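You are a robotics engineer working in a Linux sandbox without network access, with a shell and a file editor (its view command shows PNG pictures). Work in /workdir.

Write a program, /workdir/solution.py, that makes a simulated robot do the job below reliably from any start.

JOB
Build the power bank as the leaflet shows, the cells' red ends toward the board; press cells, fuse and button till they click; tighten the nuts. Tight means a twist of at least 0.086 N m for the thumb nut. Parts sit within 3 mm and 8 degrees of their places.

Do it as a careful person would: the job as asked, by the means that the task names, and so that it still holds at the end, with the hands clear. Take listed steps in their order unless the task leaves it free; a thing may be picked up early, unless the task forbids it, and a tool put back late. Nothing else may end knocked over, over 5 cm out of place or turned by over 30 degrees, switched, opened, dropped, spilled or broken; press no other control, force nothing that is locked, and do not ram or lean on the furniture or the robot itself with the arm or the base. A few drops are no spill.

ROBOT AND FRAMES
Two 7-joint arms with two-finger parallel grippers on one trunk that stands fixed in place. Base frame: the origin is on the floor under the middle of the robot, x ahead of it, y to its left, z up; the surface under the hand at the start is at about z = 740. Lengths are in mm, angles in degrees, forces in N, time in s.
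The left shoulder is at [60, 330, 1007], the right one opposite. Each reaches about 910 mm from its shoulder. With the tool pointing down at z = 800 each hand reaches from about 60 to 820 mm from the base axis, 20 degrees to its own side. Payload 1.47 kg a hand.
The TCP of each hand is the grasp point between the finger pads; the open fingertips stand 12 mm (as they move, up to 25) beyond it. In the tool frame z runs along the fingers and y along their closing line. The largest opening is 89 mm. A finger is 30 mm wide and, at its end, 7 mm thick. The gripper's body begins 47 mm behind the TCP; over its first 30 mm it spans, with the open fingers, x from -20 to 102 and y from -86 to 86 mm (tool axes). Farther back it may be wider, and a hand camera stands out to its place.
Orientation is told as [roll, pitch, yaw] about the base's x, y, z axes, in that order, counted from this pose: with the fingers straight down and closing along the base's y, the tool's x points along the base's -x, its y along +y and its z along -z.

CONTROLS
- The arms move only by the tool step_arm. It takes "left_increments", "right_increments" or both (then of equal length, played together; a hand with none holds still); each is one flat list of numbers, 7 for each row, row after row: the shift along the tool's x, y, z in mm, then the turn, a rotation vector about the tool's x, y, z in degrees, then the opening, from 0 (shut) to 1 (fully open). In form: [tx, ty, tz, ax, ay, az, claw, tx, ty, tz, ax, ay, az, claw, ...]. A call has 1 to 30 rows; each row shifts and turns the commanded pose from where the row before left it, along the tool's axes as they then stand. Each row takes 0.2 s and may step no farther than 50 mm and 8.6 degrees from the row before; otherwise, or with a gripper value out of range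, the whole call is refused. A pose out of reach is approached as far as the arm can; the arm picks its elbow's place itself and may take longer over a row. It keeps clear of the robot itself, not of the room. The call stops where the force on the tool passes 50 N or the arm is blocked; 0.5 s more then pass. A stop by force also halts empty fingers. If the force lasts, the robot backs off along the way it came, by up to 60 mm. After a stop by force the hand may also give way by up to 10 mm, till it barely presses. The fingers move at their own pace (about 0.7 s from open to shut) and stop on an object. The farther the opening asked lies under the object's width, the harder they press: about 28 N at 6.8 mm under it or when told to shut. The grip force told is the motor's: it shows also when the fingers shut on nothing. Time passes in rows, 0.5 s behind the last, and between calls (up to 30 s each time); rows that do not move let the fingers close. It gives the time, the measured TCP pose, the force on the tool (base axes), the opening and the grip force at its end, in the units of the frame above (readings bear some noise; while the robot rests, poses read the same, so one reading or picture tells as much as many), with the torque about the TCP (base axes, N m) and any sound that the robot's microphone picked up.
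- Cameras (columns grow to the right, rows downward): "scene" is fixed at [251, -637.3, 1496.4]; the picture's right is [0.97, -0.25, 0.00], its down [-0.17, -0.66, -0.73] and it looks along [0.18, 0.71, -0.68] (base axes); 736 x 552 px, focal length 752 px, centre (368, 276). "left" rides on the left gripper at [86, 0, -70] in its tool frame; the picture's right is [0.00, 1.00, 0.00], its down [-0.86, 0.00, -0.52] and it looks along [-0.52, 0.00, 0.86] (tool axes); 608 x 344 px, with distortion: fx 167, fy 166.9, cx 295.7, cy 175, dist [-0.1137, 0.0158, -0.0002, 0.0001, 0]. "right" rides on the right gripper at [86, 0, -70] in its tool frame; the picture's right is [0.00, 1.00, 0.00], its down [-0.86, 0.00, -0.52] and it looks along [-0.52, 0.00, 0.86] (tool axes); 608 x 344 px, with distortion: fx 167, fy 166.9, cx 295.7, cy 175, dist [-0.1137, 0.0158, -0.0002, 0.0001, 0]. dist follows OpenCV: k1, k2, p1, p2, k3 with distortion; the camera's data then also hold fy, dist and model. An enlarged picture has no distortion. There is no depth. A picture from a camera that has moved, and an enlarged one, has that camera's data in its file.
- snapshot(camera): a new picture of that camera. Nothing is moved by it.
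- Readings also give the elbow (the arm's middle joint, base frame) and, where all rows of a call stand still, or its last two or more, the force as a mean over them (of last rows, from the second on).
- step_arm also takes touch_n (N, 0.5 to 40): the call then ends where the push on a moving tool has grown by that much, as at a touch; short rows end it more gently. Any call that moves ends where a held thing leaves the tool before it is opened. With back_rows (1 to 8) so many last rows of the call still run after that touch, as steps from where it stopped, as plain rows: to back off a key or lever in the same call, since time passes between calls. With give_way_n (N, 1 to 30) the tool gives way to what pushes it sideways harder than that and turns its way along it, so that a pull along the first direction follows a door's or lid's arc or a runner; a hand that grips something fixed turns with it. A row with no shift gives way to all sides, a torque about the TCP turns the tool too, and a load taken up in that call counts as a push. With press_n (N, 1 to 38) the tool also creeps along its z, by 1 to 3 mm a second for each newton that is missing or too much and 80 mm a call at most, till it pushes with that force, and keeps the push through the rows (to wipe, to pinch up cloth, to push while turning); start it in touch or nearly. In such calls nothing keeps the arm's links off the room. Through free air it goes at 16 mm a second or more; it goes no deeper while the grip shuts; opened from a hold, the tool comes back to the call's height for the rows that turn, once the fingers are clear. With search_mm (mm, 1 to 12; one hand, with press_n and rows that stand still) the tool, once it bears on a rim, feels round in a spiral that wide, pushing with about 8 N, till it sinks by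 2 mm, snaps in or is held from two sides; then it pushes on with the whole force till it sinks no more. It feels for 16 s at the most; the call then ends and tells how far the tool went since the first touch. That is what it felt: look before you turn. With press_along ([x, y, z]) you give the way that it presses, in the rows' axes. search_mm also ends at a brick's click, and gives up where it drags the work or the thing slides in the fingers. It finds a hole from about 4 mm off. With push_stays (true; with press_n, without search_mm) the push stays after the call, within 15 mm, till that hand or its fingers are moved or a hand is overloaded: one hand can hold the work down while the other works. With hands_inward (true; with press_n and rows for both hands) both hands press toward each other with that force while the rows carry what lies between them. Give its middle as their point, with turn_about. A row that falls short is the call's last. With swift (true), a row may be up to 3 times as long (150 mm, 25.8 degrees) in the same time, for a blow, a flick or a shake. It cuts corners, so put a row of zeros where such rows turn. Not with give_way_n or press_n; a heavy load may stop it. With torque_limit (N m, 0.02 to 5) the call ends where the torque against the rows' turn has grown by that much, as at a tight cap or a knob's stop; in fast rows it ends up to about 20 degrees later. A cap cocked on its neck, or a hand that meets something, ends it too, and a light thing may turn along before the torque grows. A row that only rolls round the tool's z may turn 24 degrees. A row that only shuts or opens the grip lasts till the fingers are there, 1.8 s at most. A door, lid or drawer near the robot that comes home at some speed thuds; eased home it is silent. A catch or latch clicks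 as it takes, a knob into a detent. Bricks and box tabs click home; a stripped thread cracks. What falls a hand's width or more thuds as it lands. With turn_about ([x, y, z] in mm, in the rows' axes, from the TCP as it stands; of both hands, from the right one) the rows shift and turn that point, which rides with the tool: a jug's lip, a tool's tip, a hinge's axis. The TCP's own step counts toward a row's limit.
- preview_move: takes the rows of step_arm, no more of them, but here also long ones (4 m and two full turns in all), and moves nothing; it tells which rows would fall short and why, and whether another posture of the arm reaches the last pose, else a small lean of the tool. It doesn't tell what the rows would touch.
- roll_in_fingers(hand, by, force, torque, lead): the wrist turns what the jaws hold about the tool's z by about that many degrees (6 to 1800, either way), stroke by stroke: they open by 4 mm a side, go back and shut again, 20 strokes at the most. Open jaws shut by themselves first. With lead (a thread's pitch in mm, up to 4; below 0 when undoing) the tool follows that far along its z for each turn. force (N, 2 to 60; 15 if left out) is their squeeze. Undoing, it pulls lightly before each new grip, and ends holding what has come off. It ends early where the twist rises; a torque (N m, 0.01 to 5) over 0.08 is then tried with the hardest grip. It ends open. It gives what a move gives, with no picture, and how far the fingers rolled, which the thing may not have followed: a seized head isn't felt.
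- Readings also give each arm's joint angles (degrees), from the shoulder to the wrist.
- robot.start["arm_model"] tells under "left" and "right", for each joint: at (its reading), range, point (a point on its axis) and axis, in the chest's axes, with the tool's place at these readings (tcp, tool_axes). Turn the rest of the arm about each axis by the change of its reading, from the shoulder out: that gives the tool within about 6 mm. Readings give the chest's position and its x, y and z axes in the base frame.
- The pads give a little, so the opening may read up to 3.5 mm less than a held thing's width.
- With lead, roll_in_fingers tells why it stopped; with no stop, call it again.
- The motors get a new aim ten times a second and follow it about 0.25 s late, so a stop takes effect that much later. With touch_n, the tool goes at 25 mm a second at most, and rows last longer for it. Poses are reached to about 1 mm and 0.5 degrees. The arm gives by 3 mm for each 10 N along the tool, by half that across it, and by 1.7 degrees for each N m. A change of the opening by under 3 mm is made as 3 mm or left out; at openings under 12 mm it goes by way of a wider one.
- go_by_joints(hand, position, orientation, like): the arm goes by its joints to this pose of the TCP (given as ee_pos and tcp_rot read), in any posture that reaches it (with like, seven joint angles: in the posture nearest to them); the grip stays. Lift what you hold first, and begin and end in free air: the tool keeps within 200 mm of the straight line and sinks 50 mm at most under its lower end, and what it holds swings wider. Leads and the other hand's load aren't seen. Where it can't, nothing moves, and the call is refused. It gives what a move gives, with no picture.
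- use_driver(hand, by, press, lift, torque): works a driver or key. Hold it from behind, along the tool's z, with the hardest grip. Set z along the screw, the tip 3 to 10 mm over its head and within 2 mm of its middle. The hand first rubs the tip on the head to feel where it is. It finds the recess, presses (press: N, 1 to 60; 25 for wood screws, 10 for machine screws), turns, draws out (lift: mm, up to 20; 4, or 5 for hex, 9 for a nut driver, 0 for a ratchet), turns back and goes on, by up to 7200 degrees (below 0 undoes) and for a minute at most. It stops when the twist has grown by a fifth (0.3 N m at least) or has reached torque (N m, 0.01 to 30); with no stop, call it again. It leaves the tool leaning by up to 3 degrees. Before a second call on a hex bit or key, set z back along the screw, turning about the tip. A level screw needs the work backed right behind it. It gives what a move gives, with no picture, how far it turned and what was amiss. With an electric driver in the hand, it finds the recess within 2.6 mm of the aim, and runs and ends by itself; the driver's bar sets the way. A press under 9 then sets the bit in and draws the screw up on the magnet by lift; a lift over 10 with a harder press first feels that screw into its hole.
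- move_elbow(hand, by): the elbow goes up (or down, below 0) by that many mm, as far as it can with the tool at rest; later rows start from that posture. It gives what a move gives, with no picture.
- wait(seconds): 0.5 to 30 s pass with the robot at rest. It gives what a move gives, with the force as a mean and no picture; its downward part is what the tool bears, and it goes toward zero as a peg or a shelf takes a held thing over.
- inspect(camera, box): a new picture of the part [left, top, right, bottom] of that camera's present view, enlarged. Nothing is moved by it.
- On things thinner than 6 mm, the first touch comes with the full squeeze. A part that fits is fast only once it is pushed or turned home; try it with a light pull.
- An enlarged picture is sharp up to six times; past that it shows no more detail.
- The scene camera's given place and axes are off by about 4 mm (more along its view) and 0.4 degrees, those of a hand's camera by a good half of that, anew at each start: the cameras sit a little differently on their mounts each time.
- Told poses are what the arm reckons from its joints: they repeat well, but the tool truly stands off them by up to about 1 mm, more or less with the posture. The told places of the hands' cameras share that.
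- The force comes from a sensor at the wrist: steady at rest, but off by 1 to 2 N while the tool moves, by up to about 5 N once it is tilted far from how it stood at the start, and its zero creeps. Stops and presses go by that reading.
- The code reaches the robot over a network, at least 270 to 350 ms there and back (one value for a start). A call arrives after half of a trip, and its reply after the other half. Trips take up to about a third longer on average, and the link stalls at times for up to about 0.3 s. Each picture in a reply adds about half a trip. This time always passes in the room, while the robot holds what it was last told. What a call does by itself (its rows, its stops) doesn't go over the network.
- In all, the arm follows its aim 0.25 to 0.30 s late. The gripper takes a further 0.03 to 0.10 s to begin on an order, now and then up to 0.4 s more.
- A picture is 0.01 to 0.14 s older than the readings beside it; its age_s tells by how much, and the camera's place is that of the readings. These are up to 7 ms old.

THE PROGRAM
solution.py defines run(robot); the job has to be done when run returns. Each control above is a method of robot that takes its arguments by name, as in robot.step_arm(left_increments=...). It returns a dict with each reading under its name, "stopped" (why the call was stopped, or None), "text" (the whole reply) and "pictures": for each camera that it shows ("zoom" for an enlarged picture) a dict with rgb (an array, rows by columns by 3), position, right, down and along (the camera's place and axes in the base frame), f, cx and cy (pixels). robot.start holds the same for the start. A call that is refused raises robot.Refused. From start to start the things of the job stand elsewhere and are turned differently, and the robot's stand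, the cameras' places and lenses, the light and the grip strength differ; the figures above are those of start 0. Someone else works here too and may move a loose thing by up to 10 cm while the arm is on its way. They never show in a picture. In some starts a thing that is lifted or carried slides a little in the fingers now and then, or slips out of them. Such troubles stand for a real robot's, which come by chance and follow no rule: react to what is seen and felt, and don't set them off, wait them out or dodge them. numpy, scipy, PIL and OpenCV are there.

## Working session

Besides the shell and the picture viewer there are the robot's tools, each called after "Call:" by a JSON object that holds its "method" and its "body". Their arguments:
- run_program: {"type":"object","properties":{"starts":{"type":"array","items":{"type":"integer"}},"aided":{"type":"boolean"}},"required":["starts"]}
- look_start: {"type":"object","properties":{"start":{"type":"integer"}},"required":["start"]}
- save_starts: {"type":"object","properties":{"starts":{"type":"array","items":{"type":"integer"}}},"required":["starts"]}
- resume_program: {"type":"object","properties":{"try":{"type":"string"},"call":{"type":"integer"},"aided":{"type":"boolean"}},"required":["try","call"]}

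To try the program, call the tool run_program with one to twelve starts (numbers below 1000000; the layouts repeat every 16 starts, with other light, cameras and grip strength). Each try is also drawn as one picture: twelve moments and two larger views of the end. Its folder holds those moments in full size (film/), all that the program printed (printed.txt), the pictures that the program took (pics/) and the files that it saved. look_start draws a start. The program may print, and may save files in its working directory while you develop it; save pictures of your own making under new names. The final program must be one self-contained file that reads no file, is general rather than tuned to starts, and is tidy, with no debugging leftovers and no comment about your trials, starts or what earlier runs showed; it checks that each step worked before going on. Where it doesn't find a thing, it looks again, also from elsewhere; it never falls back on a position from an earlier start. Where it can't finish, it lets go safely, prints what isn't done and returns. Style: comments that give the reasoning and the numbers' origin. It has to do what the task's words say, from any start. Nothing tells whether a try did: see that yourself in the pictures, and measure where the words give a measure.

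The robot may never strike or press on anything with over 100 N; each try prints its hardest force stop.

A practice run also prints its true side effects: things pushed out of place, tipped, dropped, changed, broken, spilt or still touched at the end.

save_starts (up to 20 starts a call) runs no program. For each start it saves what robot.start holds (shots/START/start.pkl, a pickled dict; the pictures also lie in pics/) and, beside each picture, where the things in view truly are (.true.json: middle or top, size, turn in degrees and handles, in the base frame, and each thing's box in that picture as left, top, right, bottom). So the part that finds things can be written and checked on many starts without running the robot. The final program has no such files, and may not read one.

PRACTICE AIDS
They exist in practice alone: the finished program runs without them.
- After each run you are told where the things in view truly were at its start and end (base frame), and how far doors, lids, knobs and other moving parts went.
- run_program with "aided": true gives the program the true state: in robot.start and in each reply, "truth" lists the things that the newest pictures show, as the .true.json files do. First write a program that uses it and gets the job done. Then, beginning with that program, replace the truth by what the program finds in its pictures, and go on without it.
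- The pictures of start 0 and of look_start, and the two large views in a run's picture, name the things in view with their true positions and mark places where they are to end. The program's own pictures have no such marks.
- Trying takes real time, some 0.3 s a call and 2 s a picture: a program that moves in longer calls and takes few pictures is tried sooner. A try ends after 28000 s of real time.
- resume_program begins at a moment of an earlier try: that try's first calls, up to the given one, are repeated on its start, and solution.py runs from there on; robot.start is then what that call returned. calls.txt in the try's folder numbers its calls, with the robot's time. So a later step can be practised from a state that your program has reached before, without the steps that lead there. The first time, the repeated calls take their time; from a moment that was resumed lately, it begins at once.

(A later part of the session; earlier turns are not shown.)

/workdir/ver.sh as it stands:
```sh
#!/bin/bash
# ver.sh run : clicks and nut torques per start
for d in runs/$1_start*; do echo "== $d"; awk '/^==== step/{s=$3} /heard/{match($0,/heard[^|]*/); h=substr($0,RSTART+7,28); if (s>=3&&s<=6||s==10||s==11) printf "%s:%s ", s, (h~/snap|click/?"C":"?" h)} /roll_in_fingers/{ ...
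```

Call:
{"method": "run_program", "body": {"starts": [51,57,58,60,62,64,65,70,71,74,77,79]}}

```text
start 51: the program ran to its end; ended at 1631 s after 518 calls; force stops 0; side effects: none; picture: runs/035_start51/film.png
truly, at the start (base frame, mm): contact plate middle [278.0, 35.0, 755.0], turned -90.0 degrees; contact plate middle [278.0, -5.0, 755.0], turned -90.0 degrees; contact plate middle [278.0, -45.0, 755.0], turned -90.0 degrees; cell clamp middle [224.0, 167.0, 744.0], turned -142.0 degrees; cell clamp middle [591.0, -187.0, 744.0], turned 66.0 degrees; circuit board middle [336.0, -274.0, 750.0], turned -107.0 degrees; clear cover middle [523.0, -45.0, 756.0], turned -90.0 degrees; blue cell middle [242.0, 84.0, 749.0], turned 176.0 degrees; blue cell middle [258.0, 154.0, 749.0], turned -110.0 degrees; blue cell middle [545.0, 131.0, 749.0], turned -69.0 degrees; blue cell middle [597.0, -97.0, 749.0], turned 39.0 degrees; orange fuse middle [329.0, -58.0, 743.0], turned -177.0 degrees; red button cap middle [329.0, -173.0, 746.0], turned -107.0 degrees; thumb nut middle [481.0, -47.0, 745.0], turned -143.0 degrees; thumb nut middle [290.0, -197.0, 745.0], turned 12.0 degrees; thumb nut middle [217.0, 14.0, 745.0], turned -157.0 degrees
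truly, at the end (base frame, mm): contact plate middle [408.0, -21.0, 762.0], turned -90.0 degrees; contact plate middle [408.0, -91.0, 762.0], turned -90.0 degrees; contact plate middle [409.0, 49.0, 762.0], turned -90.0 degrees; cell clamp middle [408.0, -56.0, 772.0], turned -90.0 degrees; circuit board middle [408.0, -120.0, 764.0], turned -90.0 degrees; clear cover middle [408.0, -45.0, 779.0], turned -90.0 degrees; blue cell middle [397.0, -56.0, 759.0], turned -90.0 degrees; blue cell middle [419.0, 14.0, 759.0], turned -90.0 degrees; blue cell middle [397.0, 14.0, 759.0], turned -90.0 degrees; blue cell middle [419.0, -56.0, 759.0], turned -90.0 degrees; orange fuse middle [425.0, -121.0, 766.0], turned -90.0 degrees; red button cap middle [408.0, -120.0, 776.0], turned 29.0 degrees; thumb nut middle [428.0, 59.0, 787.0], turned -46.0 degrees; thumb nut middle [388.0, -149.0, 787.0], turned 113.0 degrees; thumb nut middle [389.0, 59.0, 787.0], turned -110.0 degrees; thumb nut middle [427.0, -149.0, 787.0], turned -52.0 degrees
The power bank is built.

start 57: the program ran to its end; ended at 1581 s after 517 calls; force stops 0; side effects: none; picture: runs/035_start57/film.png
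truly, at the start (base frame, mm): contact plate middle [328.0, 135.0, 755.0], turned -90.0 degrees; contact plate middle [328.0, 95.0, 755.0], turned -90.0 degrees; contact plate middle [328.0, 55.0, 755.0], turned -90.0 degrees; cell clamp middle [655.0, 15.0, 744.0], turned -23.0 degrees; cell clamp middle [379.0, 10.0, 744.0], turned 36.0 degrees; circuit board middle [311.0, -118.0, 750.0], turned 119.0 degrees; clear cover middle [573.0, 55.0, 756.0], turned -90.0 degrees; blue cell middle [340.0, -48.0, 749.0], turned 180.0 degrees; blue cell middle [313.0, 253.0, 749.0], turned -91.0 degrees; blue cell middle [630.0, 140.0, 749.0], turned -82.0 degrees; blue cell middle [615.0, 233.0, 749.0], turned -24.0 degrees; orange fuse middle [548.0, -89.0, 743.0], turned -21.0 degrees; red button cap middle [400.0, -181.0, 746.0], turned -40.0 degrees; thumb nut middle [378.0, 101.0, 745.0], turned -30.0 degrees; thumb nut middle [263.0, 80.0, 745.0], turned -120.0 degrees; thumb nut middle [374.0, 177.0, 745.0], turned 74.0 degrees
truly, at the end (base frame, mm): contact plate middle [458.0, 10.0, 762.0], turned -90.0 degrees; contact plate middle [458.0, 79.0, 762.0], turned -90.0 degrees; contact plate middle [459.0, 149.0, 762.0], turned -90.0 degrees; cell clamp middle [458.0, 44.0, 772.0], turned 90.0 degrees; cell clamp middle [458.0, 114.0, 772.0], turned -90.0 degrees; circuit board middle [458.0, -20.0, 764.0], turned -90.0 degrees; clear cover middle [458.0, 54.0, 779.0], turned -90.0 degrees; blue cell middle [447.0, 44.0, 759.0], turned -90.0 degrees; blue cell middle [469.0, 44.0, 759.0], turned -90.0 degrees; blue cell middle [469.0, 114.0, 759.0], turned -90.0 degrees; blue cell middle [447.0, 114.0, 759.0], turned -90.0 degrees; orange fuse middle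 [475.0, -21.0, 766.0], turned -90.0 degrees; red button cap middle [458.0, -20.0, 776.0], turned -65.0 degrees; thumb nut middle [478.0, 159.0, 787.0], turned 117.0 degrees; thumb nut middle [439.0, 159.0, 787.0], turned -39.0 degrees; thumb nut middle [477.0, -49.0, 787.0], turned 127.0 degrees
cell: it did not click
cell: the fingers met something on the way down
cell: the fingers met something on the way down
The power bank is built.

start 58: the program ran to its end; ended at 484 s after 196 calls; force stops 0; side effects: none; picture: runs/035_start58/film.png
truly, at the start (base frame, mm): contact plate middle [378.0, 85.0, 755.0], turned -90.0 degrees; contact plate middle [378.0, 45.0, 755.0], turned -90.0 degrees; contact plate middle [378.0, 5.0, 755.0], turned -90.0 degrees; cell clamp middle [610.0, -180.0, 744.0], turned 91.0 degrees; cell clamp middle [439.0, 131.0, 744.0], turned 9.0 degrees; circuit board middle [484.0, -192.0, 750.0], turned -79.0 degrees; clear cover middle [623.0, 5.0, 756.0], turned -90.0 degrees; blue cell middle [330.0, -44.0, 749.0], turned -34.0 degrees; blue cell middle [698.0, -22.0, 749.0], turned -101.0 degrees; blue cell middle [343.0, 198.0, 749.0], turned -119.0 degrees; blue cell middle [595.0, 240.0, 752.0], turned -173.0 degrees; orange fuse middle [705.0, -182.0, 743.0], turned -66.0 degrees; red button cap middle [549.0, -162.0, 746.0], turned 143.0 degrees; thumb nut middle [306.0, 73.0, 745.0], turned -45.0 degrees; thumb nut middle [357.0, -126.0, 745.0], turned 171.0 degrees; thumb nut middle [590.0, -146.0, 745.0], turned 36.0 degrees
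truly, at the end (base frame, mm): contact plate middle [508.0, -40.0, 762.0], turned -90.0 degrees; contact plate middle [508.0, 29.0, 762.0], turned -90.0 degrees; contact plate middle [378.0, 5.0, 755.0], turned -90.0 degrees; cell clamp middle [610.0, -180.0, 744.0], turned 91.0 degrees; cell clamp middle [439.0, 131.0, 744.0], turned 9.0 degrees; circuit board middle [484.0, -192.0, 750.0], turned -79.0 degrees; clear cover middle [623.0, 5.0, 756.0], turned -90.0 degrees; blue cell middle [330.0, -44.0, 749.0], turned -34.0 degrees; blue cell middle [698.0, -22.0, 749.0], turned -101.0 degrees; blue cell middle [343.0, 198.0, 749.0], turned -119.0 degrees; blue cell middle [595.0, 240.0, 752.0], turned -173.0 degrees; orange fuse middle [705.0, -182.0, 743.0], turned -66.0 degrees; red button cap middle [549.0, -162.0, 746.0], turned 143.0 degrees; thumb nut middle [306.0, 73.0, 745.0], turned -45.0 degrees; thumb nut middle [357.0, -126.0, 745.0], turned 171.0 degrees; thumb nut middle [590.0, -146.0, 745.0], turned 36.0 degrees
Stopped: no contact plate was found.
Not done: contact plate, cell, cell, cell, cell, cell clamp, cell clamp, circuit board, fuse, button cap, cover, thumb nut, thumb nut, thumb nut, thumb nut.

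start 60: the program ran to its end; ended at 3052 s after 687 calls; force stops 0; side effects: none; picture: runs/035_start60/film.png
truly, at the start (base frame, mm): contact plate middle [278.0, 85.0, 755.0], turned -90.0 degrees; contact plate middle [278.0, 45.0, 755.0], turned -90.0 degrees; contact plate middle [278.0, 5.0, 755.0], turned -90.0 degrees; cell clamp middle [598.0, 10.0, 744.0], turned -127.0 degrees; cell clamp middle [379.0, -205.0, 744.0], turned 156.0 degrees; circuit board middle [311.0, -84.0, 750.0], turned -124.0 degrees; clear cover middle [523.0, 5.0, 756.0], turned -90.0 degrees; blue cell middle [582.0, 122.0, 749.0], turned -85.0 degrees; blue cell middle [335.0, -172.0, 749.0], turned -89.0 degrees; blue cell middle [303.0, 145.0, 752.0], turned -82.0 degrees; blue cell middle [242.0, 224.0, 749.0], turned -68.0 degrees; orange fuse middle [452.0, -226.0, 743.0], turned -113.0 degrees; red button cap middle [617.0, -44.0, 746.0], turned 179.0 degrees; thumb nut middle [214.0, -37.0, 745.0], turned 122.0 degrees; thumb nut middle [242.0, 159.0, 745.0], turned -151.0 degrees; thumb nut middle [237.0, -169.0, 745.0], turned 164.0 degrees
truly, at the end (base frame, mm): contact plate middle [407.0, -40.0, 762.0], turned -91.0 degrees; contact plate middle [407.0, 30.0, 762.0], turned -90.0 degrees; contact plate middle [408.0, 100.0, 762.0], turned -90.0 degrees; cell clamp middle [407.0, -5.0, 772.0], turned -91.0 degrees; cell clamp middle [408.0, 65.0, 772.0], turned -90.0 degrees; circuit board middle [407.0, -69.0, 764.0], turned -90.0 degrees; clear cover middle [408.0, 5.0, 779.0], turned -90.0 degrees; blue cell middle [397.0, -5.0, 759.0], turned -90.0 degrees; blue cell middle [419.0, 65.0, 759.0], turned -91.0 degrees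; blue cell middle [419.0, -5.0, 759.0], turned -90.0 degrees; blue cell middle [397.0, 65.0, 759.0], turned -90.0 degrees; orange fuse middle [424.0, -69.0, 766.0], turned -90.0 degrees; red button cap middle [407.0, -69.0, 776.0], turned -58.0 degrees; thumb nut middle [426.0, -98.0, 787.0], turned -172.0 degrees; thumb nut middle [428.0, 110.0, 787.0], turned -96.0 degrees; thumb nut middle [237.0, -169.0, 745.0], turned 164.0 degrees
cell: it is no longer where it was
thumb nut: it slipped out of the fingers
thumb nut: it did not come tight
thumb nut: it did not come tight
thumb nut: it did not come tight
thumb nut: it did not come tight
thumb nut: it did not come tight
thumb nut: it did not come tight
Stopped: dev: time.
Stopped: the left arm fell short.
Not done: thumb nut, thumb nut.

start 62: the program ran to its end; ended at 1726 s after 597 calls; force stops 0; side effects: none; picture: runs/035_start62/film.png
truly, at the start (base frame, mm): contact plate middle [328.0, 135.0, 755.0], turned -90.0 degrees; contact plate middle [328.0, 95.0, 755.0], turned -90.0 degrees; contact plate middle [328.0, 55.0, 755.0], turned -90.0 degrees; cell clamp middle [659.0, -76.0, 744.0], turned 73.0 degrees; cell clamp middle [334.0, -158.0, 744.0], turned 172.0 degrees; circuit board middle [594.0, -170.0, 750.0], turned 49.0 degrees; clear cover middle [573.0, 55.0, 756.0], turned -90.0 degrees; blue cell middle [448.0, 198.0, 749.0], turned 180.0 degrees; blue cell middle [288.0, 298.0, 749.0], turned -179.0 degrees; blue cell middle [558.0, 222.0, 749.0], turned -54.0 degrees; blue cell middle [655.0, 20.0, 749.0], turned 102.0 degrees; orange fuse middle [439.0, -158.0, 743.0], turned -11.0 degrees; red button cap middle [257.0, -137.0, 746.0], turned -103.0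 degrees; thumb nut middle [338.0, -1.0, 745.0], turned -64.0 degrees; thumb nut middle [352.0, -53.0, 745.0], turned 127.0 degrees; thumb nut middle [284.0, -72.0, 745.0], turned 170.0 degrees
truly, at the end (base frame, mm): contact plate middle [457.0, 80.0, 762.0], turned -90.0 degrees; contact plate middle [457.0, 150.0, 762.0], turned -90.0 degrees; contact plate middle [457.0, 10.0, 762.0], turned -90.0 degrees; cell clamp middle [457.0, 45.0, 772.0], turned -90.0 degrees; cell clamp middle [457.0, 115.0, 772.0], turned -90.0 degrees; circuit board middle [457.0, -19.0, 764.0], turned -90.0 degrees; clear cover middle [458.0, 56.0, 779.0], turned -90.0 degrees; blue cell middle [469.0, 115.0, 759.0], turned -90.0 degrees; blue cell middle [446.0, 115.0, 759.0], turned -90.0 degrees; blue cell middle [446.0, 45.0, 759.0], turned -91.0 degrees; blue cell middle [469.0, 45.0, 759.0], turned -90.0 degrees; orange fuse middle [474.0, -20.0, 766.0], turned -90.0 degrees; red button cap middle [457.0, -19.0, 776.0], turned -168.0 degrees; thumb nut middle [438.0, 160.0, 787.0], turned 79.0 degrees; thumb nut middle [477.0, 160.0, 787.0], turned -134.0 degrees; thumb nut middle [477.0, -48.0, 787.0], turned -83.0 degrees
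cell: it slipped out of the fingers
cell: the fingers met something on the way down
button cap: the fingers did not close on it as they should
thumb nut: it slipped out of the fingers
The power bank is built.

start 64: the program ran to its end; ended at 1727 s after 586 calls; force stops 0; side effects: none; picture: runs/035_start64/film.png
truly, at the start (base frame, mm): contact plate middle [278.0, 135.0, 755.0], turned -90.0 degrees; contact plate middle [278.0, 95.0, 755.0], turned -90.0 degrees; contact plate middle [278.0, 55.0, 755.0], turned -90.0 degrees; cell clamp middle [468.0, 178.0, 744.0], turned 154.0 degrees; cell clamp middle [499.0, -167.0, 744.0], turned 146.0 degrees; circuit board middle [386.0, -135.0, 750.0], turned -142.0 degrees; clear cover middle [523.0, 55.0, 756.0], turned -90.0 degrees; blue cell middle [610.0, 182.0, 749.0], turned -16.0 degrees; blue cell middle [385.0, 272.0, 754.0], turned 108.0 degrees; blue cell middle [224.0, 212.0, 749.0], turned 52.0 degrees; blue cell middle [308.0, 184.0, 749.0], turned -11.0 degrees; orange fuse middle [493.0, -107.0, 743.0], turned -41.0 degrees; red button cap middle [345.0, 64.0, 747.0], turned 132.0 degrees; thumb nut middle [320.0, -108.0, 745.0], turned 75.0 degrees; thumb nut middle [264.0, -138.0, 745.0], turned -120.0 degrees; thumb nut middle [262.0, -61.0, 745.0], turned -178.0 degrees
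truly, at the end (base frame, mm): contact plate middle [408.0, 10.0, 762.0], turned -90.0 degrees; contact plate middle [408.0, 80.0, 762.0], turned -90.0 degrees; contact plate middle [408.0, 150.0, 762.0], turned -90.0 degrees; cell clamp middle [408.0, 45.0, 772.0], turned 90.0 degrees; cell clamp middle [408.0, 115.0, 772.0], turned -90.0 degrees; circuit board middle [409.0, -19.0, 764.0], turned -90.0 degrees; clear cover middle [408.0, 55.0, 779.0], turned -90.0 degrees; blue cell middle [397.0, 45.0, 759.0], turned -90.0 degrees; blue cell middle [397.0, 115.0, 759.0], turned -90.0 degrees; blue cell middle [419.0, 115.0, 759.0], turned -90.0 degrees; blue cell middle [419.0, 45.0, 759.0], turned -90.0 degrees; orange fuse middle [426.0, -19.0, 767.0], turned -90.0 degrees; red button cap middle [409.0, -19.0, 776.0], turned 88.0 degrees; thumb nut middle [428.0, 159.0, 787.0], turned -166.0 degrees; thumb nut middle [389.0, 159.0, 787.0], turned 1.0 degrees; thumb nut middle [428.0, -49.0, 787.0], turned -61.0 degrees
The power bank is built.

start 65: the program ran to its end; ended at 1582 s after 502 calls; force stops 0; side effects: none; picture: runs/035_start65/film.png
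truly, at the start (base frame, mm): contact plate middle [428.0, -15.0, 755.0], turned -90.0 degrees; contact plate middle [428.0, -55.0, 755.0], turned -90.0 degrees; contact plate middle [428.0, -95.0, 755.0], turned -90.0 degrees; cell clamp middle [468.0, -259.0, 744.0], turned 123.0 degrees; cell clamp middle [355.0, -194.0, 744.0], turned 7.0 degrees; circuit board middle [747.0, -258.0, 750.0], turned 26.0 degrees; clear cover middle [673.0, -95.0, 756.0], turned -90.0 degrees; blue cell middle [693.0, 92.0, 749.0], turned 99.0 degrees; blue cell middle [490.0, -55.0, 749.0], turned 80.0 degrees; blue cell middle [530.0, 53.0, 751.0], turned -154.0 degrees; blue cell middle [384.0, 110.0, 749.0], turned -78.0 degrees; orange fuse middle [630.0, -92.0, 743.0], turned 87.0 degrees; red button cap middle [550.0, -305.0, 746.0], turned -113.0 degrees; thumb nut middle [649.0, -225.0, 745.0], turned 90.0 degrees; thumb nut middle [620.0, -340.0, 745.0], turned -78.0 degrees; thumb nut middle [355.0, 0.0, 745.0], turned -25.0 degrees
truly, at the end (base frame, mm): contact plate middle [557.0, -141.0, 762.0], turned -90.0 degrees; contact plate middle [558.0, -1.0, 762.0], turned -90.0 degrees; contact plate middle [557.0, -71.0, 762.0], turned -90.0 degrees; cell clamp middle [558.0, -106.0, 772.0], turned 90.0 degrees; cell clamp middle [558.0, -36.0, 772.0], turned 90.0 degrees; circuit board middle [557.0, -170.0, 764.0], turned -90.0 degrees; clear cover middle [558.0, -96.0, 779.0], turned -90.0 degrees; blue cell middle [569.0, -106.0, 759.0], turned -90.0 degrees; blue cell middle [547.0, -36.0, 759.0], turned -90.0 degrees; blue cell middle [569.0, -36.0, 759.0], turned -90.0 degrees; blue cell middle [547.0, -106.0, 759.0], turned -90.0 degrees; red button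 cap middle [557.0, -170.0, 776.0], turned 30.0 degrees; thumb nut middle [577.0, 9.0, 787.0], turned -144.0 degrees; thumb nut middle [538.0, 9.0, 787.0], turned -32.0 degrees; thumb nut middle [577.0, -199.0, 787.0], turned 41.0 degrees; thumb nut middle [538.0, -199.0, 787.0], turned -149.0 degrees
The power bank is built.

start 70: the program ran to its end; ended at 1559 s after 511 calls; force stops 0; side effects: none; picture: runs/035_start70/film.png
truly, at the start (base frame, mm): contact plate middle [428.0, 85.0, 755.0], turned -90.0 degrees; contact plate middle [428.0, 45.0, 755.0], turned -90.0 degrees; contact plate middle [428.0, 5.0, 755.0], turned -90.0 degrees; cell clamp middle [488.0, 122.0, 744.0], turned -116.0 degrees; cell clamp middle [460.0, -66.0, 744.0], turned -110.0 degrees; circuit board middle [487.0, -201.0, 750.0], turned -157.0 degrees; clear cover middle [673.0, 5.0, 756.0], turned -90.0 degrees; blue cell middle [368.0, 137.0, 749.0], turned 86.0 degrees; blue cell middle [488.0, 20.0, 749.0], turned 60.0 degrees; blue cell middle [720.0, 165.0, 749.0], turned 19.0 degrees; blue cell middle [692.0, 222.0, 749.0], turned -156.0 degrees; orange fuse middle [736.0, -58.0, 743.0], turned 154.0 degrees; red button cap middle [696.0, -142.0, 746.0], turned 16.0 degrees; thumb nut middle [663.0, -198.0, 745.0], turned 171.0 degrees; thumb nut middle [555.0, -176.0, 745.0], turned -76.0 degrees; thumb nut middle [619.0, 120.0, 745.0], turned 19.0 degrees
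truly, at the end (base frame, mm): contact plate middle [558.0, -40.0, 762.0], turned -90.0 degrees; contact plate middle [558.0, 30.0, 762.0], turned -90.0 degrees; contact plate middle [558.0, 100.0, 762.0], turned -90.0 degrees; cell clamp middle [558.0, 64.0, 772.0], turned -90.0 degrees; cell clamp middle [558.0, -5.0, 772.0], turned -90.0 degrees; circuit board middle [558.0, -69.0, 764.0], turned -90.0 degrees; clear cover middle [559.0, 5.0, 779.0], turned -90.0 degrees; blue cell middle [547.0, 65.0, 759.0], turned -90.0 degrees; blue cell middle [569.0, 65.0, 759.0], turned -90.0 degrees; blue cell middle [569.0, -5.0, 759.0], turned -90.0 degrees; blue cell middle [547.0, -5.0, 759.0], turned -89.0 degrees; red button cap middle [558.0, -69.0, 776.0], turned 24.0 degrees; thumb nut middle [539.0, -98.0, 787.0], turned -82.0 degrees; thumb nut middle [578.0, -98.0, 787.0], turned 32.0 degrees; thumb nut middle [578.0, 110.0, 787.0], turned 87.0 degrees; thumb nut middle [539.0, 110.0, 787.0], turned 96.0 degrees
The power bank is built.

start 71: the program ran to its end; ended at 1555 s after 511 calls; force stops 0; side effects: none; picture: runs/035_start71/film.png
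truly, at the start (base frame, mm): contact plate middle [428.0, 85.0, 755.0], turned -90.0 degrees; contact plate middle [428.0, 45.0, 755.0], turned -90.0 degrees; contact plate middle [428.0, 5.0, 755.0], turned -90.0 degrees; cell clamp middle [390.0, 218.0, 744.0], turned 28.0 degrees; cell clamp middle [499.0, -90.0, 744.0], turned -163.0 degrees; circuit board middle [468.0, -216.0, 750.0], turned -65.0 degrees; clear cover middle [673.0, 5.0, 756.0], turned -90.0 degrees; blue cell middle [394.0, 145.0, 749.0], turned -58.0 degrees; blue cell middle [710.0, 165.0, 749.0], turned 127.0 degrees; blue cell middle [482.0, 103.0, 749.0], turned -97.0 degrees; blue cell middle [615.0, -48.0, 749.0], turned 101.0 degrees; orange fuse middle [411.0, -208.0, 743.0], turned -6.0 degrees; red button cap middle [364.0, 57.0, 746.0], turned 10.0 degrees; thumb nut middle [529.0, -236.0, 745.0], turned 119.0 degrees; thumb nut middle [397.0, -66.0, 745.0], turned -114.0 degrees; thumb nut middle [391.0, -132.0, 745.0], turned -65.0 degrees
truly, at the end (base frame, mm): contact plate middle [557.0, -41.0, 762.0], turned -90.0 degrees; contact plate middle [558.0, 99.0, 762.0], turned -90.0 degrees; contact plate middle [558.0, 29.0, 762.0], turned -90.0 degrees; cell clamp middle [558.0, -6.0, 772.0], turned 90.0 degrees; cell clamp middle [558.0, 64.0, 772.0], turned 90.0 degrees; circuit board middle [558.0, -70.0, 764.0], turned -90.0 degrees; clear cover middle [559.0, 6.0, 779.0], turned -90.0 degrees; blue cell middle [547.0, -5.0, 759.0], turned -90.0 degrees; blue cell middle [569.0, 64.0, 759.0], turned -90.0 degrees; blue cell middle [547.0, 64.0, 759.0], turned -90.0 degrees; blue cell middle [569.0, -5.0, 759.0], turned -90.0 degrees; orange fuse middle [575.0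, -71.0, 767.0], turned -90.0 degrees; red button cap middle [558.0, -70.0, 776.0], turned 31.0 degrees; thumb nut middle [578.0, 109.0, 787.0], turned -116.0 degrees; thumb nut middle [577.0, -99.0, 787.0], turned -36.0 degrees; thumb nut middle [539.0, 109.0, 787.0], turned 41.0 degrees
The power bank is built.

start 74: the program ran to its end; ended at 550 s after 281 calls; force stops 0; side effects: pb cell3 on the floor; picture: runs/035_start74/film.png
truly, at the start (base frame, mm): contact plate middle [378.0, 85.0, 755.0], turned -90.0 degrees; contact plate middle [378.0, 45.0, 755.0], turned -90.0 degrees; contact plate middle [378.0, 5.0, 755.0], turned -90.0 degrees; cell clamp middle [610.0, -180.0, 744.0], turned 91.0 degrees; cell clamp middle [439.0, 131.0, 744.0], turned 9.0 degrees; circuit board middle [484.0, -192.0, 750.0], turned -79.0 degrees; clear cover middle [623.0, 5.0, 756.0], turned -90.0 degrees; blue cell middle [330.0, -44.0, 749.0], turned -34.0 degrees; blue cell middle [698.0, -22.0, 749.0], turned -101.0 degrees; blue cell middle [343.0, 198.0, 749.0], turned -119.0 degrees; blue cell middle [595.0, 240.0, 752.0], turned -173.0 degrees; orange fuse middle [705.0, -182.0, 743.0], turned -66.0 degrees; red button cap middle [549.0, -162.0, 746.0], turned 143.0 degrees; thumb nut middle [306.0, 73.0, 745.0], turned -45.0 degrees; thumb nut middle [357.0, -126.0, 745.0], turned 171.0 degrees; thumb nut middle [590.0, -146.0, 745.0], turned 36.0 degrees
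truly, at the end (base frame, mm): contact plate middle [509.0, -40.0, 762.0], turned -90.0 degrees; contact plate middle [508.0, 30.0, 762.0], turned -90.0 degrees; contact plate middle [508.0, 100.0, 762.0], turned -90.0 degrees; cell clamp middle [610.0, -180.0, 744.0], turned 91.0 degrees; cell clamp middle [439.0, 131.0, 744.0], turned 9.0 degrees; circuit board middle [484.0, -192.0, 750.0], turned -79.0 degrees; clear cover middle [623.0, 5.0, 756.0], turned -90.0 degrees; blue cell middle [497.0, 65.0, 759.0], turned -90.0 degrees; blue cell middle [519.0, -5.0, 759.0], turned -90.0 degrees; blue cell middle [497.0, -5.0, 759.0], turned -90.0 degrees; blue cell middle [829.0, 420.0, 9.0], turned 38.0 degrees; orange fuse middle [705.0, -182.0, 743.0], turned -66.0 degrees; red button cap middle [549.0, -162.0, 746.0], turned 143.0 degrees; thumb nut middle [306.0, 73.0, 745.0], turned -45.0 degrees; thumb nut middle [357.0, -126.0, 745.0], turned 171.0 degrees; thumb nut middle [590.0, -146.0, 745.0], turned 36.0 degrees
contact plate: it slipped out of the fingers
cell: it slipped out of the fingers
Stopped: no cell was found.
Not done: cell, cell clamp, cell clamp, circuit board, fuse, button cap, cover, thumb nut, thumb nut, thumb nut, thumb nut.

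start 77: the program ran to its end; ended at 1751 s after 612 calls; force stops 0; side effects: none; picture: runs/035_start77/film.png
truly, at the start (base frame, mm): contact plate middle [428.0, 35.0, 755.0], turned -90.0 degrees; contact plate middle [428.0, -5.0, 755.0], turned -90.0 degrees; contact plate middle [428.0, -45.0, 755.0], turned -90.0 degrees; cell clamp middle [620.0, 83.0, 744.0], turned 158.0 degrees; cell clamp middle [487.0, -41.0, 744.0], turned -167.0 degrees; circuit board middle [572.0, -241.0, 750.0], turned -96.0 degrees; clear cover middle [673.0, -45.0, 756.0], turned -90.0 degrees; blue cell middle [374.0, 122.0, 749.0], turned 66.0 degrees; blue cell middle [368.0, 14.0, 749.0], turned 98.0 degrees; blue cell middle [671.0, 154.0, 749.0], turned -117.0 degrees; blue cell middle [755.0, 4.0, 749.0], turned -107.0 degrees; orange fuse middle [609.0, -24.0, 745.0], turned 45.0 degrees; red button cap middle [744.0, -88.0, 746.0], turned -104.0 degrees; thumb nut middle [693.0, -296.0, 745.0], turned 168.0 degrees; thumb nut middle [632.0, -199.0, 745.0], turned -155.0 degrees; thumb nut middle [434.0, -122.0, 745.0], turned 43.0 degrees
truly, at the end (base frame, mm): contact plate middle [558.0, -90.0, 762.0], turned -90.0 degrees; contact plate middle [559.0, -21.0, 762.0], turned -90.0 degrees; contact plate middle [559.0, 49.0, 762.0], turned 90.0 degrees; cell clamp middle [559.0, -56.0, 772.0], turned -90.0 degrees; cell clamp middle [559.0, 14.0, 772.0], turned -90.0 degrees; circuit board middle [558.0, -120.0, 764.0], turned -90.0 degrees; clear cover middle [558.0, -44.0, 779.0], turned -90.0 degrees; blue cell middle [547.0, -55.0, 759.0], turned -90.0 degrees; blue cell middle [547.0, 14.0, 759.0], turned -90.0 degrees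; blue cell middle [569.0, -55.0, 759.0], turned -90.0 degrees; blue cell middle [569.0, 14.0, 759.0], turned -90.0 degrees; red button cap middle [558.0, -120.0, 776.0], turned -96.0 degrees; thumb nut middle [539.0, 59.0, 787.0], turned -60.0 degrees; thumb nut middle [577.0, -149.0, 787.0], turned -142.0 degrees; thumb nut middle [578.0, 59.0, 787.0], turned 150.0 degrees; thumb nut middle [538.0, -149.0, 787.0], turned -2.0 degrees
contact plate: it slipped out of the fingers
contact plate: it slipped out of the fingers
The power bank is built.

start 79: the program ran to its end; ended at 1619 s after 511 calls; force stops 0; side effects: none; picture: runs/035_start79/film.png
truly, at the start (base frame, mm): contact plate middle [278.0, 185.0, 755.0], turned -90.0 degrees; contact plate middle [278.0, 145.0, 755.0], turned -90.0 degrees; contact plate middle [278.0, 105.0, 755.0], turned -90.0 degrees; cell clamp middle [406.0, -83.0, 744.0], turned -111.0 degrees; cell clamp middle [242.0, -119.0, 744.0], turned -70.0 degrees; circuit board middle [596.0, 44.0, 750.0], turned 21.0 degrees; clear cover middle [523.0, 105.0, 756.0], turned -90.0 degrees; blue cell middle [228.0, 125.0, 749.0], turned -89.0 degrees; blue cell middle [235.0, 277.0, 749.0], turned 53.0 degrees; blue cell middle [459.0, 283.0, 754.0], turned -93.0 degrees; blue cell middle [529.0, 284.0, 749.0], turned 39.0 degrees; orange fuse middle [335.0, -133.0, 743.0], turned -154.0 degrees; red button cap middle [353.0, 12.0, 746.0], turned -26.0 degrees; thumb nut middle [238.0, 22.0, 745.0], turned 31.0 degrees; thumb nut middle [355.0, 94.0, 745.0], turned -93.0 degrees; thumb nut middle [609.0, -63.0, 745.0], turned -70.0 degrees
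truly, at the end (base frame, mm): contact plate middle [407.0, 130.0, 762.0], turned -90.0 degrees; contact plate middle [407.0, 60.0, 762.0], turned -90.0 degrees; contact plate middle [408.0, 200.0, 762.0], turned -90.0 degrees; cell clamp middle [408.0, 165.0, 772.0], turned -90.0 degrees; cell clamp middle [408.0, 95.0, 772.0], turned -90.0 degrees; circuit board middle [408.0, 31.0, 764.0], turned -90.0 degrees; clear cover middle [408.0, 105.0, 779.0], turned -90.0 degrees; blue cell middle [419.0, 95.0, 759.0], turned -89.0 degrees; blue cell middle [397.0, 164.0, 759.0], turned -90.0 degrees; blue cell middle [419.0, 164.0, 759.0], turned -90.0 degrees; blue cell middle [397.0, 95.0, 759.0], turned -90.0 degrees; orange fuse middle [425.0, 30.0, 766.0], turned -90.0 degrees; red button cap middle [408.0, 31.0, 776.0], turned -45.0 degrees; thumb nut middle [427.0, 1.0, 787.0], turned 143.0 degrees; thumb nut middle [427.0, 209.0, 787.0], turned 21.0 degrees; thumb nut middle [388.0, 1.0, 787.0], turned 151.0 degrees
The power bank is built.
```

```bash
cd /workdir && cp -r sol sol_035 && wc -l sol/*.py && ./ver.sh 035 2>&1 | tail -60
```

```text
   108 sol/01_head.py
   164 sol/02_models.py
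   365 sol/03_vision.py
   216 sol/04_arm.py
   316 sol/05_kit.py
    99 sol/06_bench.py
   697 sol/07_job.py
  1965 total
== runs/035_start51
3:C 4:C 5:C 6:C 10:C 11:C 13:x 13:T 14:x 14:T 15:x 15:T 16:x 16:T 
== runs/035_start57
3:C 4:C 5:C 6:C 10:C 11:C 13:x 13:T 14:x 14:T 15:x 15:T 16:x 16:T 
== runs/035_start58

== runs/035_start60
3:C 4:C 5:C 6:C 10:C 11:C 13:x 13:T 14:x 14:T 15:x 15:x 15:x 15:x 15:x 15:x 15:x 15:x 15:x 15:x 15:x 15:x 15:x 15:x 15:x 15:x 15:x 15:x 15:x 15:x 15:x 15:x 15:x 15:x 15:x 15:x 
== runs/035_start62
3:C 4:C 5:C 6:C 10:C 11:C 13:x 13:T 14:x 14:T 15:x 15:T 16:x 16:T 
== runs/035_start64
3:C 4:C 5:C 6:C 10:C 11:C 13:x 13:T 14:x 14:T 15:x 15:T 16:x 16:T 
== runs/035_start65
3:C 4:C 5:C 6:C 10:C 11:C 13:x 13:T 14:x 14:T 15:x 15:T 16:x 16:T 
== runs/035_start70
3:C 4:C 5:C 6:C 10:C 11:C 13:x 13:T 14:x 14:T 15:x 15:T 16:x 16:T 
== runs/035_start71
3:C 4:C 5:C 6:C 10:C 11:C 13:x 13:T 14:x 14:T 15:x 15:T 16:x 16:T 
== runs/035_start74
3:C 4:C 5:C 6:?thud 
== runs/035_start77
3:C 4:C 5:C 6:C 10:C 11:C 13:x 13:T 14:x 14:T 15:x 15:T 16:x 16:T 
== runs/035_start79
3:C 4:C 5:C 6:C 10:C 11:C 13:x 13:T 14:x 14:T 15:x 15:T 16:x 16:T 
```

```bash
cd /workdir && cat sol/01_head.py sol/02_models.py
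```

```text
"""Build the power bank of the leaflet with two arms and their hand cameras.

Loose parts are found by colour in a top-down map, then measured by fitting a
small solid model to their edges in two close pictures. Before a part goes in,
one picture from just above measures both the case (it has play in its jig) and
the part in the fingers. Every step is felt and looked at afterwards, and a part
that was moved, has slid or has fallen is found and taken again.

Lengths are in mm, angles in degrees, forces in N. A pose is a 4 x 4 matrix.
"""
from contextlib import suppress
from copy import copy
from dataclasses import dataclass, field, replace
from functools import cache
from itertools import product

import cv2
import numpy as np
from scipy.spatial.transform import Rotation

TABLE_Z = 740.0  # from the task; refined by touch before anything is gripped
X, Y, UP = np.eye(3)


class Setback(Exception):
    """A step did not work out; the part is to be looked for and taken again."""


class Dropped(Setback):
    """The part left the fingers at this place."""

    def __init__(self, place):
        super().__init__("it slipped out of the fingers")
        self.place = place


class Stuck(Exception):
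    """The job cannot be carried on."""


# ---------------------------------------------------------------- geometry

def pose(position=(0, 0, 0), axes=np.eye(3)):
    T = np.eye(4)
    T[:3, :3], T[:3, 3] = axes, position
    return T


def turn(x=0.0, y=0.0, z=0.0):
    """The rotation with this rotation vector."""
    return Rotation.from_rotvec([x, y, z], degrees=True).as_matrix()


def rotation_vector(axes):
    return Rotation.from_matrix(axes).as_rotvec(degrees=True)


def at(x=0.0, y=0.0, z=0.0, yaw=0.0):
    return pose((x, y, z), turn(z=yaw))


def inverse(T):
    return pose(-T[:3, :3].T @ T[:3, 3], T[:3, :3].T)


def carry(T, points):
    return np.asarray(points, float) @ T[:3, :3].T + T[:3, 3]


def unit(v):
    v = np.asarray(v, float)
    return v / (np.linalg.norm(v, axis=-1, keepdims=True) + 1e-12)


def bearing(v):
    return np.degrees(np.arctan2(v[1], v[0]))


def wrap(angle):
    return (angle + 180) % 360 - 180


def span(a, b):
    """Distance in the plane of the table."""
    return float(np.hypot(a[0] - b[0], a[1] - b[1]))


def frame(x, z):
    x, z = unit(x), unit(z)
    return np.stack([x, np.cross(z, x), z], 1)


DOWN = np.diag([-1.0, 1.0, -1.0])  # the tool's axes at roll, pitch and yaw 0


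def tool_at(x, y, z, yaw):
    return pose((x, y, z), turn(z=yaw) @ DOWN)


def tool_yaw(T):
    return bearing(-T[:2, 0])


def nudged(T, step, axes=np.eye(3)):
    """T shifted by step[:3] and turned about its own origin by step[3:], along the given axes."""
    return pose(T[:3, 3] + axes @ step[:3], turn(*(axes @ step[3:])) @ T[:3, :3])


# ---------------------------------------------------------------- solid models

LYING_X = turn(y=90)  # takes a prism's own z axis to x
LYING_Y = turn(x=90)  # takes it to -y, and the prism's y to z


@dataclass
class Prism:
    """A convex outline drawn out along z. With bottom == top it is a mark on a face."""
    outline: np.ndarray
    bottom: float
    top: float
    tint: str = None
    axes: np.ndarray = field(default_factory=lambda: np.eye(3))
    rounding: tuple = (0, 0)  # radii of the bottom and top edges

    def corners(self, z):
        return np.column_stack([self.outline, np.full(len(self.outline), z)]) @ self.axes.T

    def normals(self):
        """Outward normals of the sides, the bottom and the top."""
        edge = np.roll(self.outline, -1, 0) - self.outline
        sides = unit(np.column_stack([edge[:, 1], -edge[:, 0], np.zeros(len(edge))]))
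        return np.vstack([sides, -UP, UP]) @ self.axes.T


def box(x, y, z, tint=None, rounding=0):
    (x0, x1), (y0, y1) = sorted(x), sorted(y)
    return Prism(np.array([[x0, y0], [x1, y0], [x1, y1], [x0, y1]], float), *z, tint, rounding=(rounding, rounding))


def rod(x, y, diameter, z, tint=None, axes=np.eye(3), rounding=(0, 0)):
    angles = np.arange(28) * 2 * np.pi / 28
    outline = np.column_stack([np.cos(angles), np.sin(angles)]) * diameter / 2 + [x, y]
    return Prism(outline, *z, tint, axes, rounding)


def about(middle, size):
    return middle - size / 2, middle + size / 2


class Model:
    """Prisms, with points sampled along their edges (those above z = lowest) for fitting to pictures."""

    def __init__(self, prisms, spacing=1.0, lowest=-np.inf):
        self.solids, self.colours = [p for p in prisms if p.top > p.bottom], {p.tint for p in prisms}
        self.corners = np.vstack([p.corners(z) for p in self.solids for z in (p.bottom, p.top)])
        self.planes = np.vstack([p.normals() for p in self.solids])
        self.offsets = np.concatenate([
            (p.normals() @ np.vstack([p.corners(p.bottom), p.corners(p.top)]).T).max(1) for p in self.solids])
        self.first_plane = np.cumsum([0] + [len(p.outline) + 2 for p in self.solids[:-1]])
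        samples = []
        for prism in prisms:
            for start, end, face_a, face_b, smooth, radius in self.edges(prism):
                count = max(1, round(np.linalg.norm(end - start) / spacing))
                for t in (np.arange(count) + 0.5) / count:
                    samples.append((start + t * (end - start), unit(end - start), face_a, face_b, smooth, radius,
                                    TINTS.index(prism.tint) if prism.tint else -1))
        (self.points, self.tangents, self.face_a, self.face_b,
         self.smooth, self.radii, self.tints) = map(np.array, zip(*(s for s in samples if s[0][2] > lowest)))

    @staticmethod
    def edges(prism):
        low, high, normals = prism.corners(prism.bottom), prism.corners(prism.top), prism.normals()
        count = len(low)
        for i in range(count):
            j = (i + 1) % count
            if prism.top == prism.bottom:
                yield high[i], high[j], normals[-1], normals[-1], False, 0
            else:
                yield low[i], low[j], normals[i], normals[-2], False, prism.rounding[0]
                yield high[i], high[j], normals[i], normals[-1], False, prism.rounding[1]
                yield low[j], high[j], normals[i], normals[j], count > 8, min(prism.rounding) * (count <= 8)

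    def contains(self, points):
        return (np.maximum.reduceat(points @ self.planes.T - self.offsets, self.first_plane, 1) < 0).any(1)

    def hides(self, points, eye):
        """Which points lie behind or within a solid, seen from the eye (both in the model's frame)."""
        depth = points @ self.planes.T - self.offsets + 0.1  # the margin keeps a solid from hiding its own edges
        rate = (eye - points) @ self.planes.T
        cross = -depth / np.where(np.abs(rate) < 1e-9, 1e-9, rate)
        enter = np.maximum.reduceat(np.where(rate <= -1e-9, cross, 0), self.first_plane, 1)
        leave = np.minimum.reduceat(np.where(rate > -1e-9, cross, 1), self.first_plane, 1)
        return (np.maximum(enter, 0) < leave).any(1)


# The kit's measures, taken from enlarged pictures of its parts. The case's frame
# stands on the table under its middle, with the board's end toward -y.
TINTS = ["table", "wood", "grey", "black", "green", "blue", "clear", "red", "orange", "brass"]
JIG_TOP, FLOOR, RIB_TOP, RIM, STUD_TOP = 7.0, 10.4, 19.2, 37.0, 49.0
CELL_D = 18.3
CELL_TOP = FLOOR + CELL_D
BOARD_Y, BOARD_Z = -74.5, 14.3
PLATE_Y = (-45.7, 24.2, 94.05)
BAY_X, BAY_Y = (-11.1, 11.1), (-10.75, 59.1)
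STUDS = ((-19.5, -104.05), (19.5, 104.05), (19.5, -104.05), (-19.5, 104.05))  # crosswise, as nuts are tightened


def case_prisms():
    prisms = [box((-25, 25), (-109, 109), (JIG_TOP, FLOOR))]
    a, b, c = PLATE_Y  # the ribs leave 4 mm slots for the plates
    ribs = ((a - 4.8, a - 2), (a + 2, b - 2), (b + 2, c - 2), (c + 2, c + 4.8))
    prisms += [box((-1.4, 1.4), y, (FLOOR, RIB_TOP)) for y in ribs]
    for side in (-1, 1):
        prisms += [box((25.05 * side, 28 * side), (-112, 112), (JIG_TOP, RIM)),
                   box((-25, 25), (109.1 * side, 112 * side), (JIG_TOP, RIM))]
        prisms += [box((20.8 * side, 25.05 * side), y, (FLOOR, RIB_TOP)) for y in ribs]
        prisms += [box((14.1 * side, 25.05 * side), (99.1 * end, 109.1 * end), (FLOOR, RIM)) for end in (-1, 1)]
        for y, shift in ((y, shift) for y in BAY_Y for shift in (-8.75, 8.75)):  # the clamps' guides
            prisms.append(box((22.1 * side, 25.05 * side), about(y + shift, 2.3), (RIB_TOP, 36)))
        for y in BAY_Y:  # the plus and minus signs
            prisms += [box(about(11.1 * side, 8.6), about(y - 23.4, 1.9), (FLOOR, FLOOR)),
                       box(about(11.1 * side, 1.9), about(y - 23.4, 8.6), (FLOOR, FLOOR)),
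                       box(about(11.1 * side, 1.9), about(y + 23.15, 7.8), (FLOOR, FLOOR))]
    prisms += [rod(x, y, 4, (RIM, STUD_TOP - 0.8)) for x, y in STUDS]
    for x, y in ((0, -91), (16, -58), (-16, -58)):  # the board's pegs
        prisms += [rod(x, y, 8, (FLOOR, BOARD_Z)), rod(x, y, 4, (BOARD_Z, 19.2))]
    return prisms


CASE = Model(case_prisms(), 1.5)

# Each part's frame is at its middle, with z up as it sits in the power bank.
PLATE_PRISMS = [box((-24.5, 24.5), (-1.55, 1.55), (-12, 12), "green"),
                *(rod(x, -2.4, 10, (1.55, 1.55), axes=turn(z=face) @ LYING_Y) for x in BAY_X for face in (0, 180))]
PLATE, SLOTTED_PLATE = Model(PLATE_PRISMS), Model(PLATE_PRISMS, lowest=-1)  # a slot hides the lower half
CELL = Model([rod(0, 0, CELL_D, (-32.3, 24), "blue", LYING_X),  # a small nub at the red end makes up the 65 mm
              rod(0, 0, CELL_D, (24, 31), "red", LYING_X)])
CLAMP = Model([box((-24.5, 24.5), (-7, 7), (-2.3, 2.3), "black"), box((-23.7, 23.7), (-6.2, 6.2), (-3.7, 3.7))])
BOARD = Model([  # its frame is at the middle of the card
    box((-22.5, 22.5), (-23.4, 23.4), (-1, 1), "green"),
    box((-8, 8), (-8, 8), (1, 13), rounding=1.6),                    # the switch
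    rod(0, 0, 3.9, (13, 17.2), rounding=(0, 0.8)),                   # its stem
    box((-9.85, 11.85), (12.2, 21.95), (1, 8.8)),                    # the fuse's holder
    box(about(0.95, 15), about(17.1, 3.0), (8.8, 8.8)),              # its slot
    box(about(-0.8, 8.1), (-23.35, -16.5), (1, 4.1), rounding=1),    # the socket
    *(box(about(x, a), about(y, b), (1, 2))                          # the chips
      for x, y, a, b in ((14, -14.5, 8, 8.7), (-15.5, -0.5, 8.8, 8.9), (15.6, 11.5, 5.7, 6.9))),
    *(rod(x, y, 5, (1, 1)) for x, y in ((16.5, 0), (-16.5, 16), (-16.5, -16)))])
CAP = Model([rod(0, 0, 13, (-8, 8), "red", rounding=(0, 1.26))], 0.7)
BLADE = np.array([(5.5, -1), (10.3, -1), (11.9, -0.4), (11.9, 0.4), (10.3, 1), (5.5, 1)])  # from the side, tapered
FUSE = Model([box((-9.5, 9.5), (-2.6, 2.6), (-5.5, 5.5), "orange", 1.1),  # its frame is at the middle of the body
              *(Prism(BLADE, *about(x, 5.2), axes=LYING_X) for x in (-4.4, 4.4))], 0.7)
COVER = Model([box((-112, 112), (-28, 28), (-2.5, 2.5), "clear"), rod(-BOARD_Y, 0, 16, (2.5, 2.5))], 2.0)
NUT = Model([rod(0, 0, 15.8, (-3.7, 5.5), "brass"), rod(0, 0, 10, (-5.5, -3.7)), rod(0, 0, 4.65, (5.5, 5.5))], 0.7)


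def fingertip(opening):
    """How far the fingertips stand beyond the TCP: they swing back as the fingers open."""
    return float(np.interp(opening, [0, 13, 26, 44, 56, 67, 89], [24.5, 25.2, 25.3, 23.7, 22.0, 19.5, 12.4]))


def fingers(opening):
    """The fingers in the tool's frame, a little oversize, as things that hide others."""
    tip, inner = fingertip(opening), opening / 2
    prisms = []
    for side in (-1, 1):
        prisms += [box((-16, 16), (side * inner, side * (inner + 9)), (tip - 20, tip + 0.5)),
                   box((-17, 17), (side * inner, side * (inner + 16)), (tip - 45, tip - 17)),
                   box((-17, 17), (side * inner, side * (inner + 40)), (-60, tip - 38))]
    return Model(prisms, 100)
```

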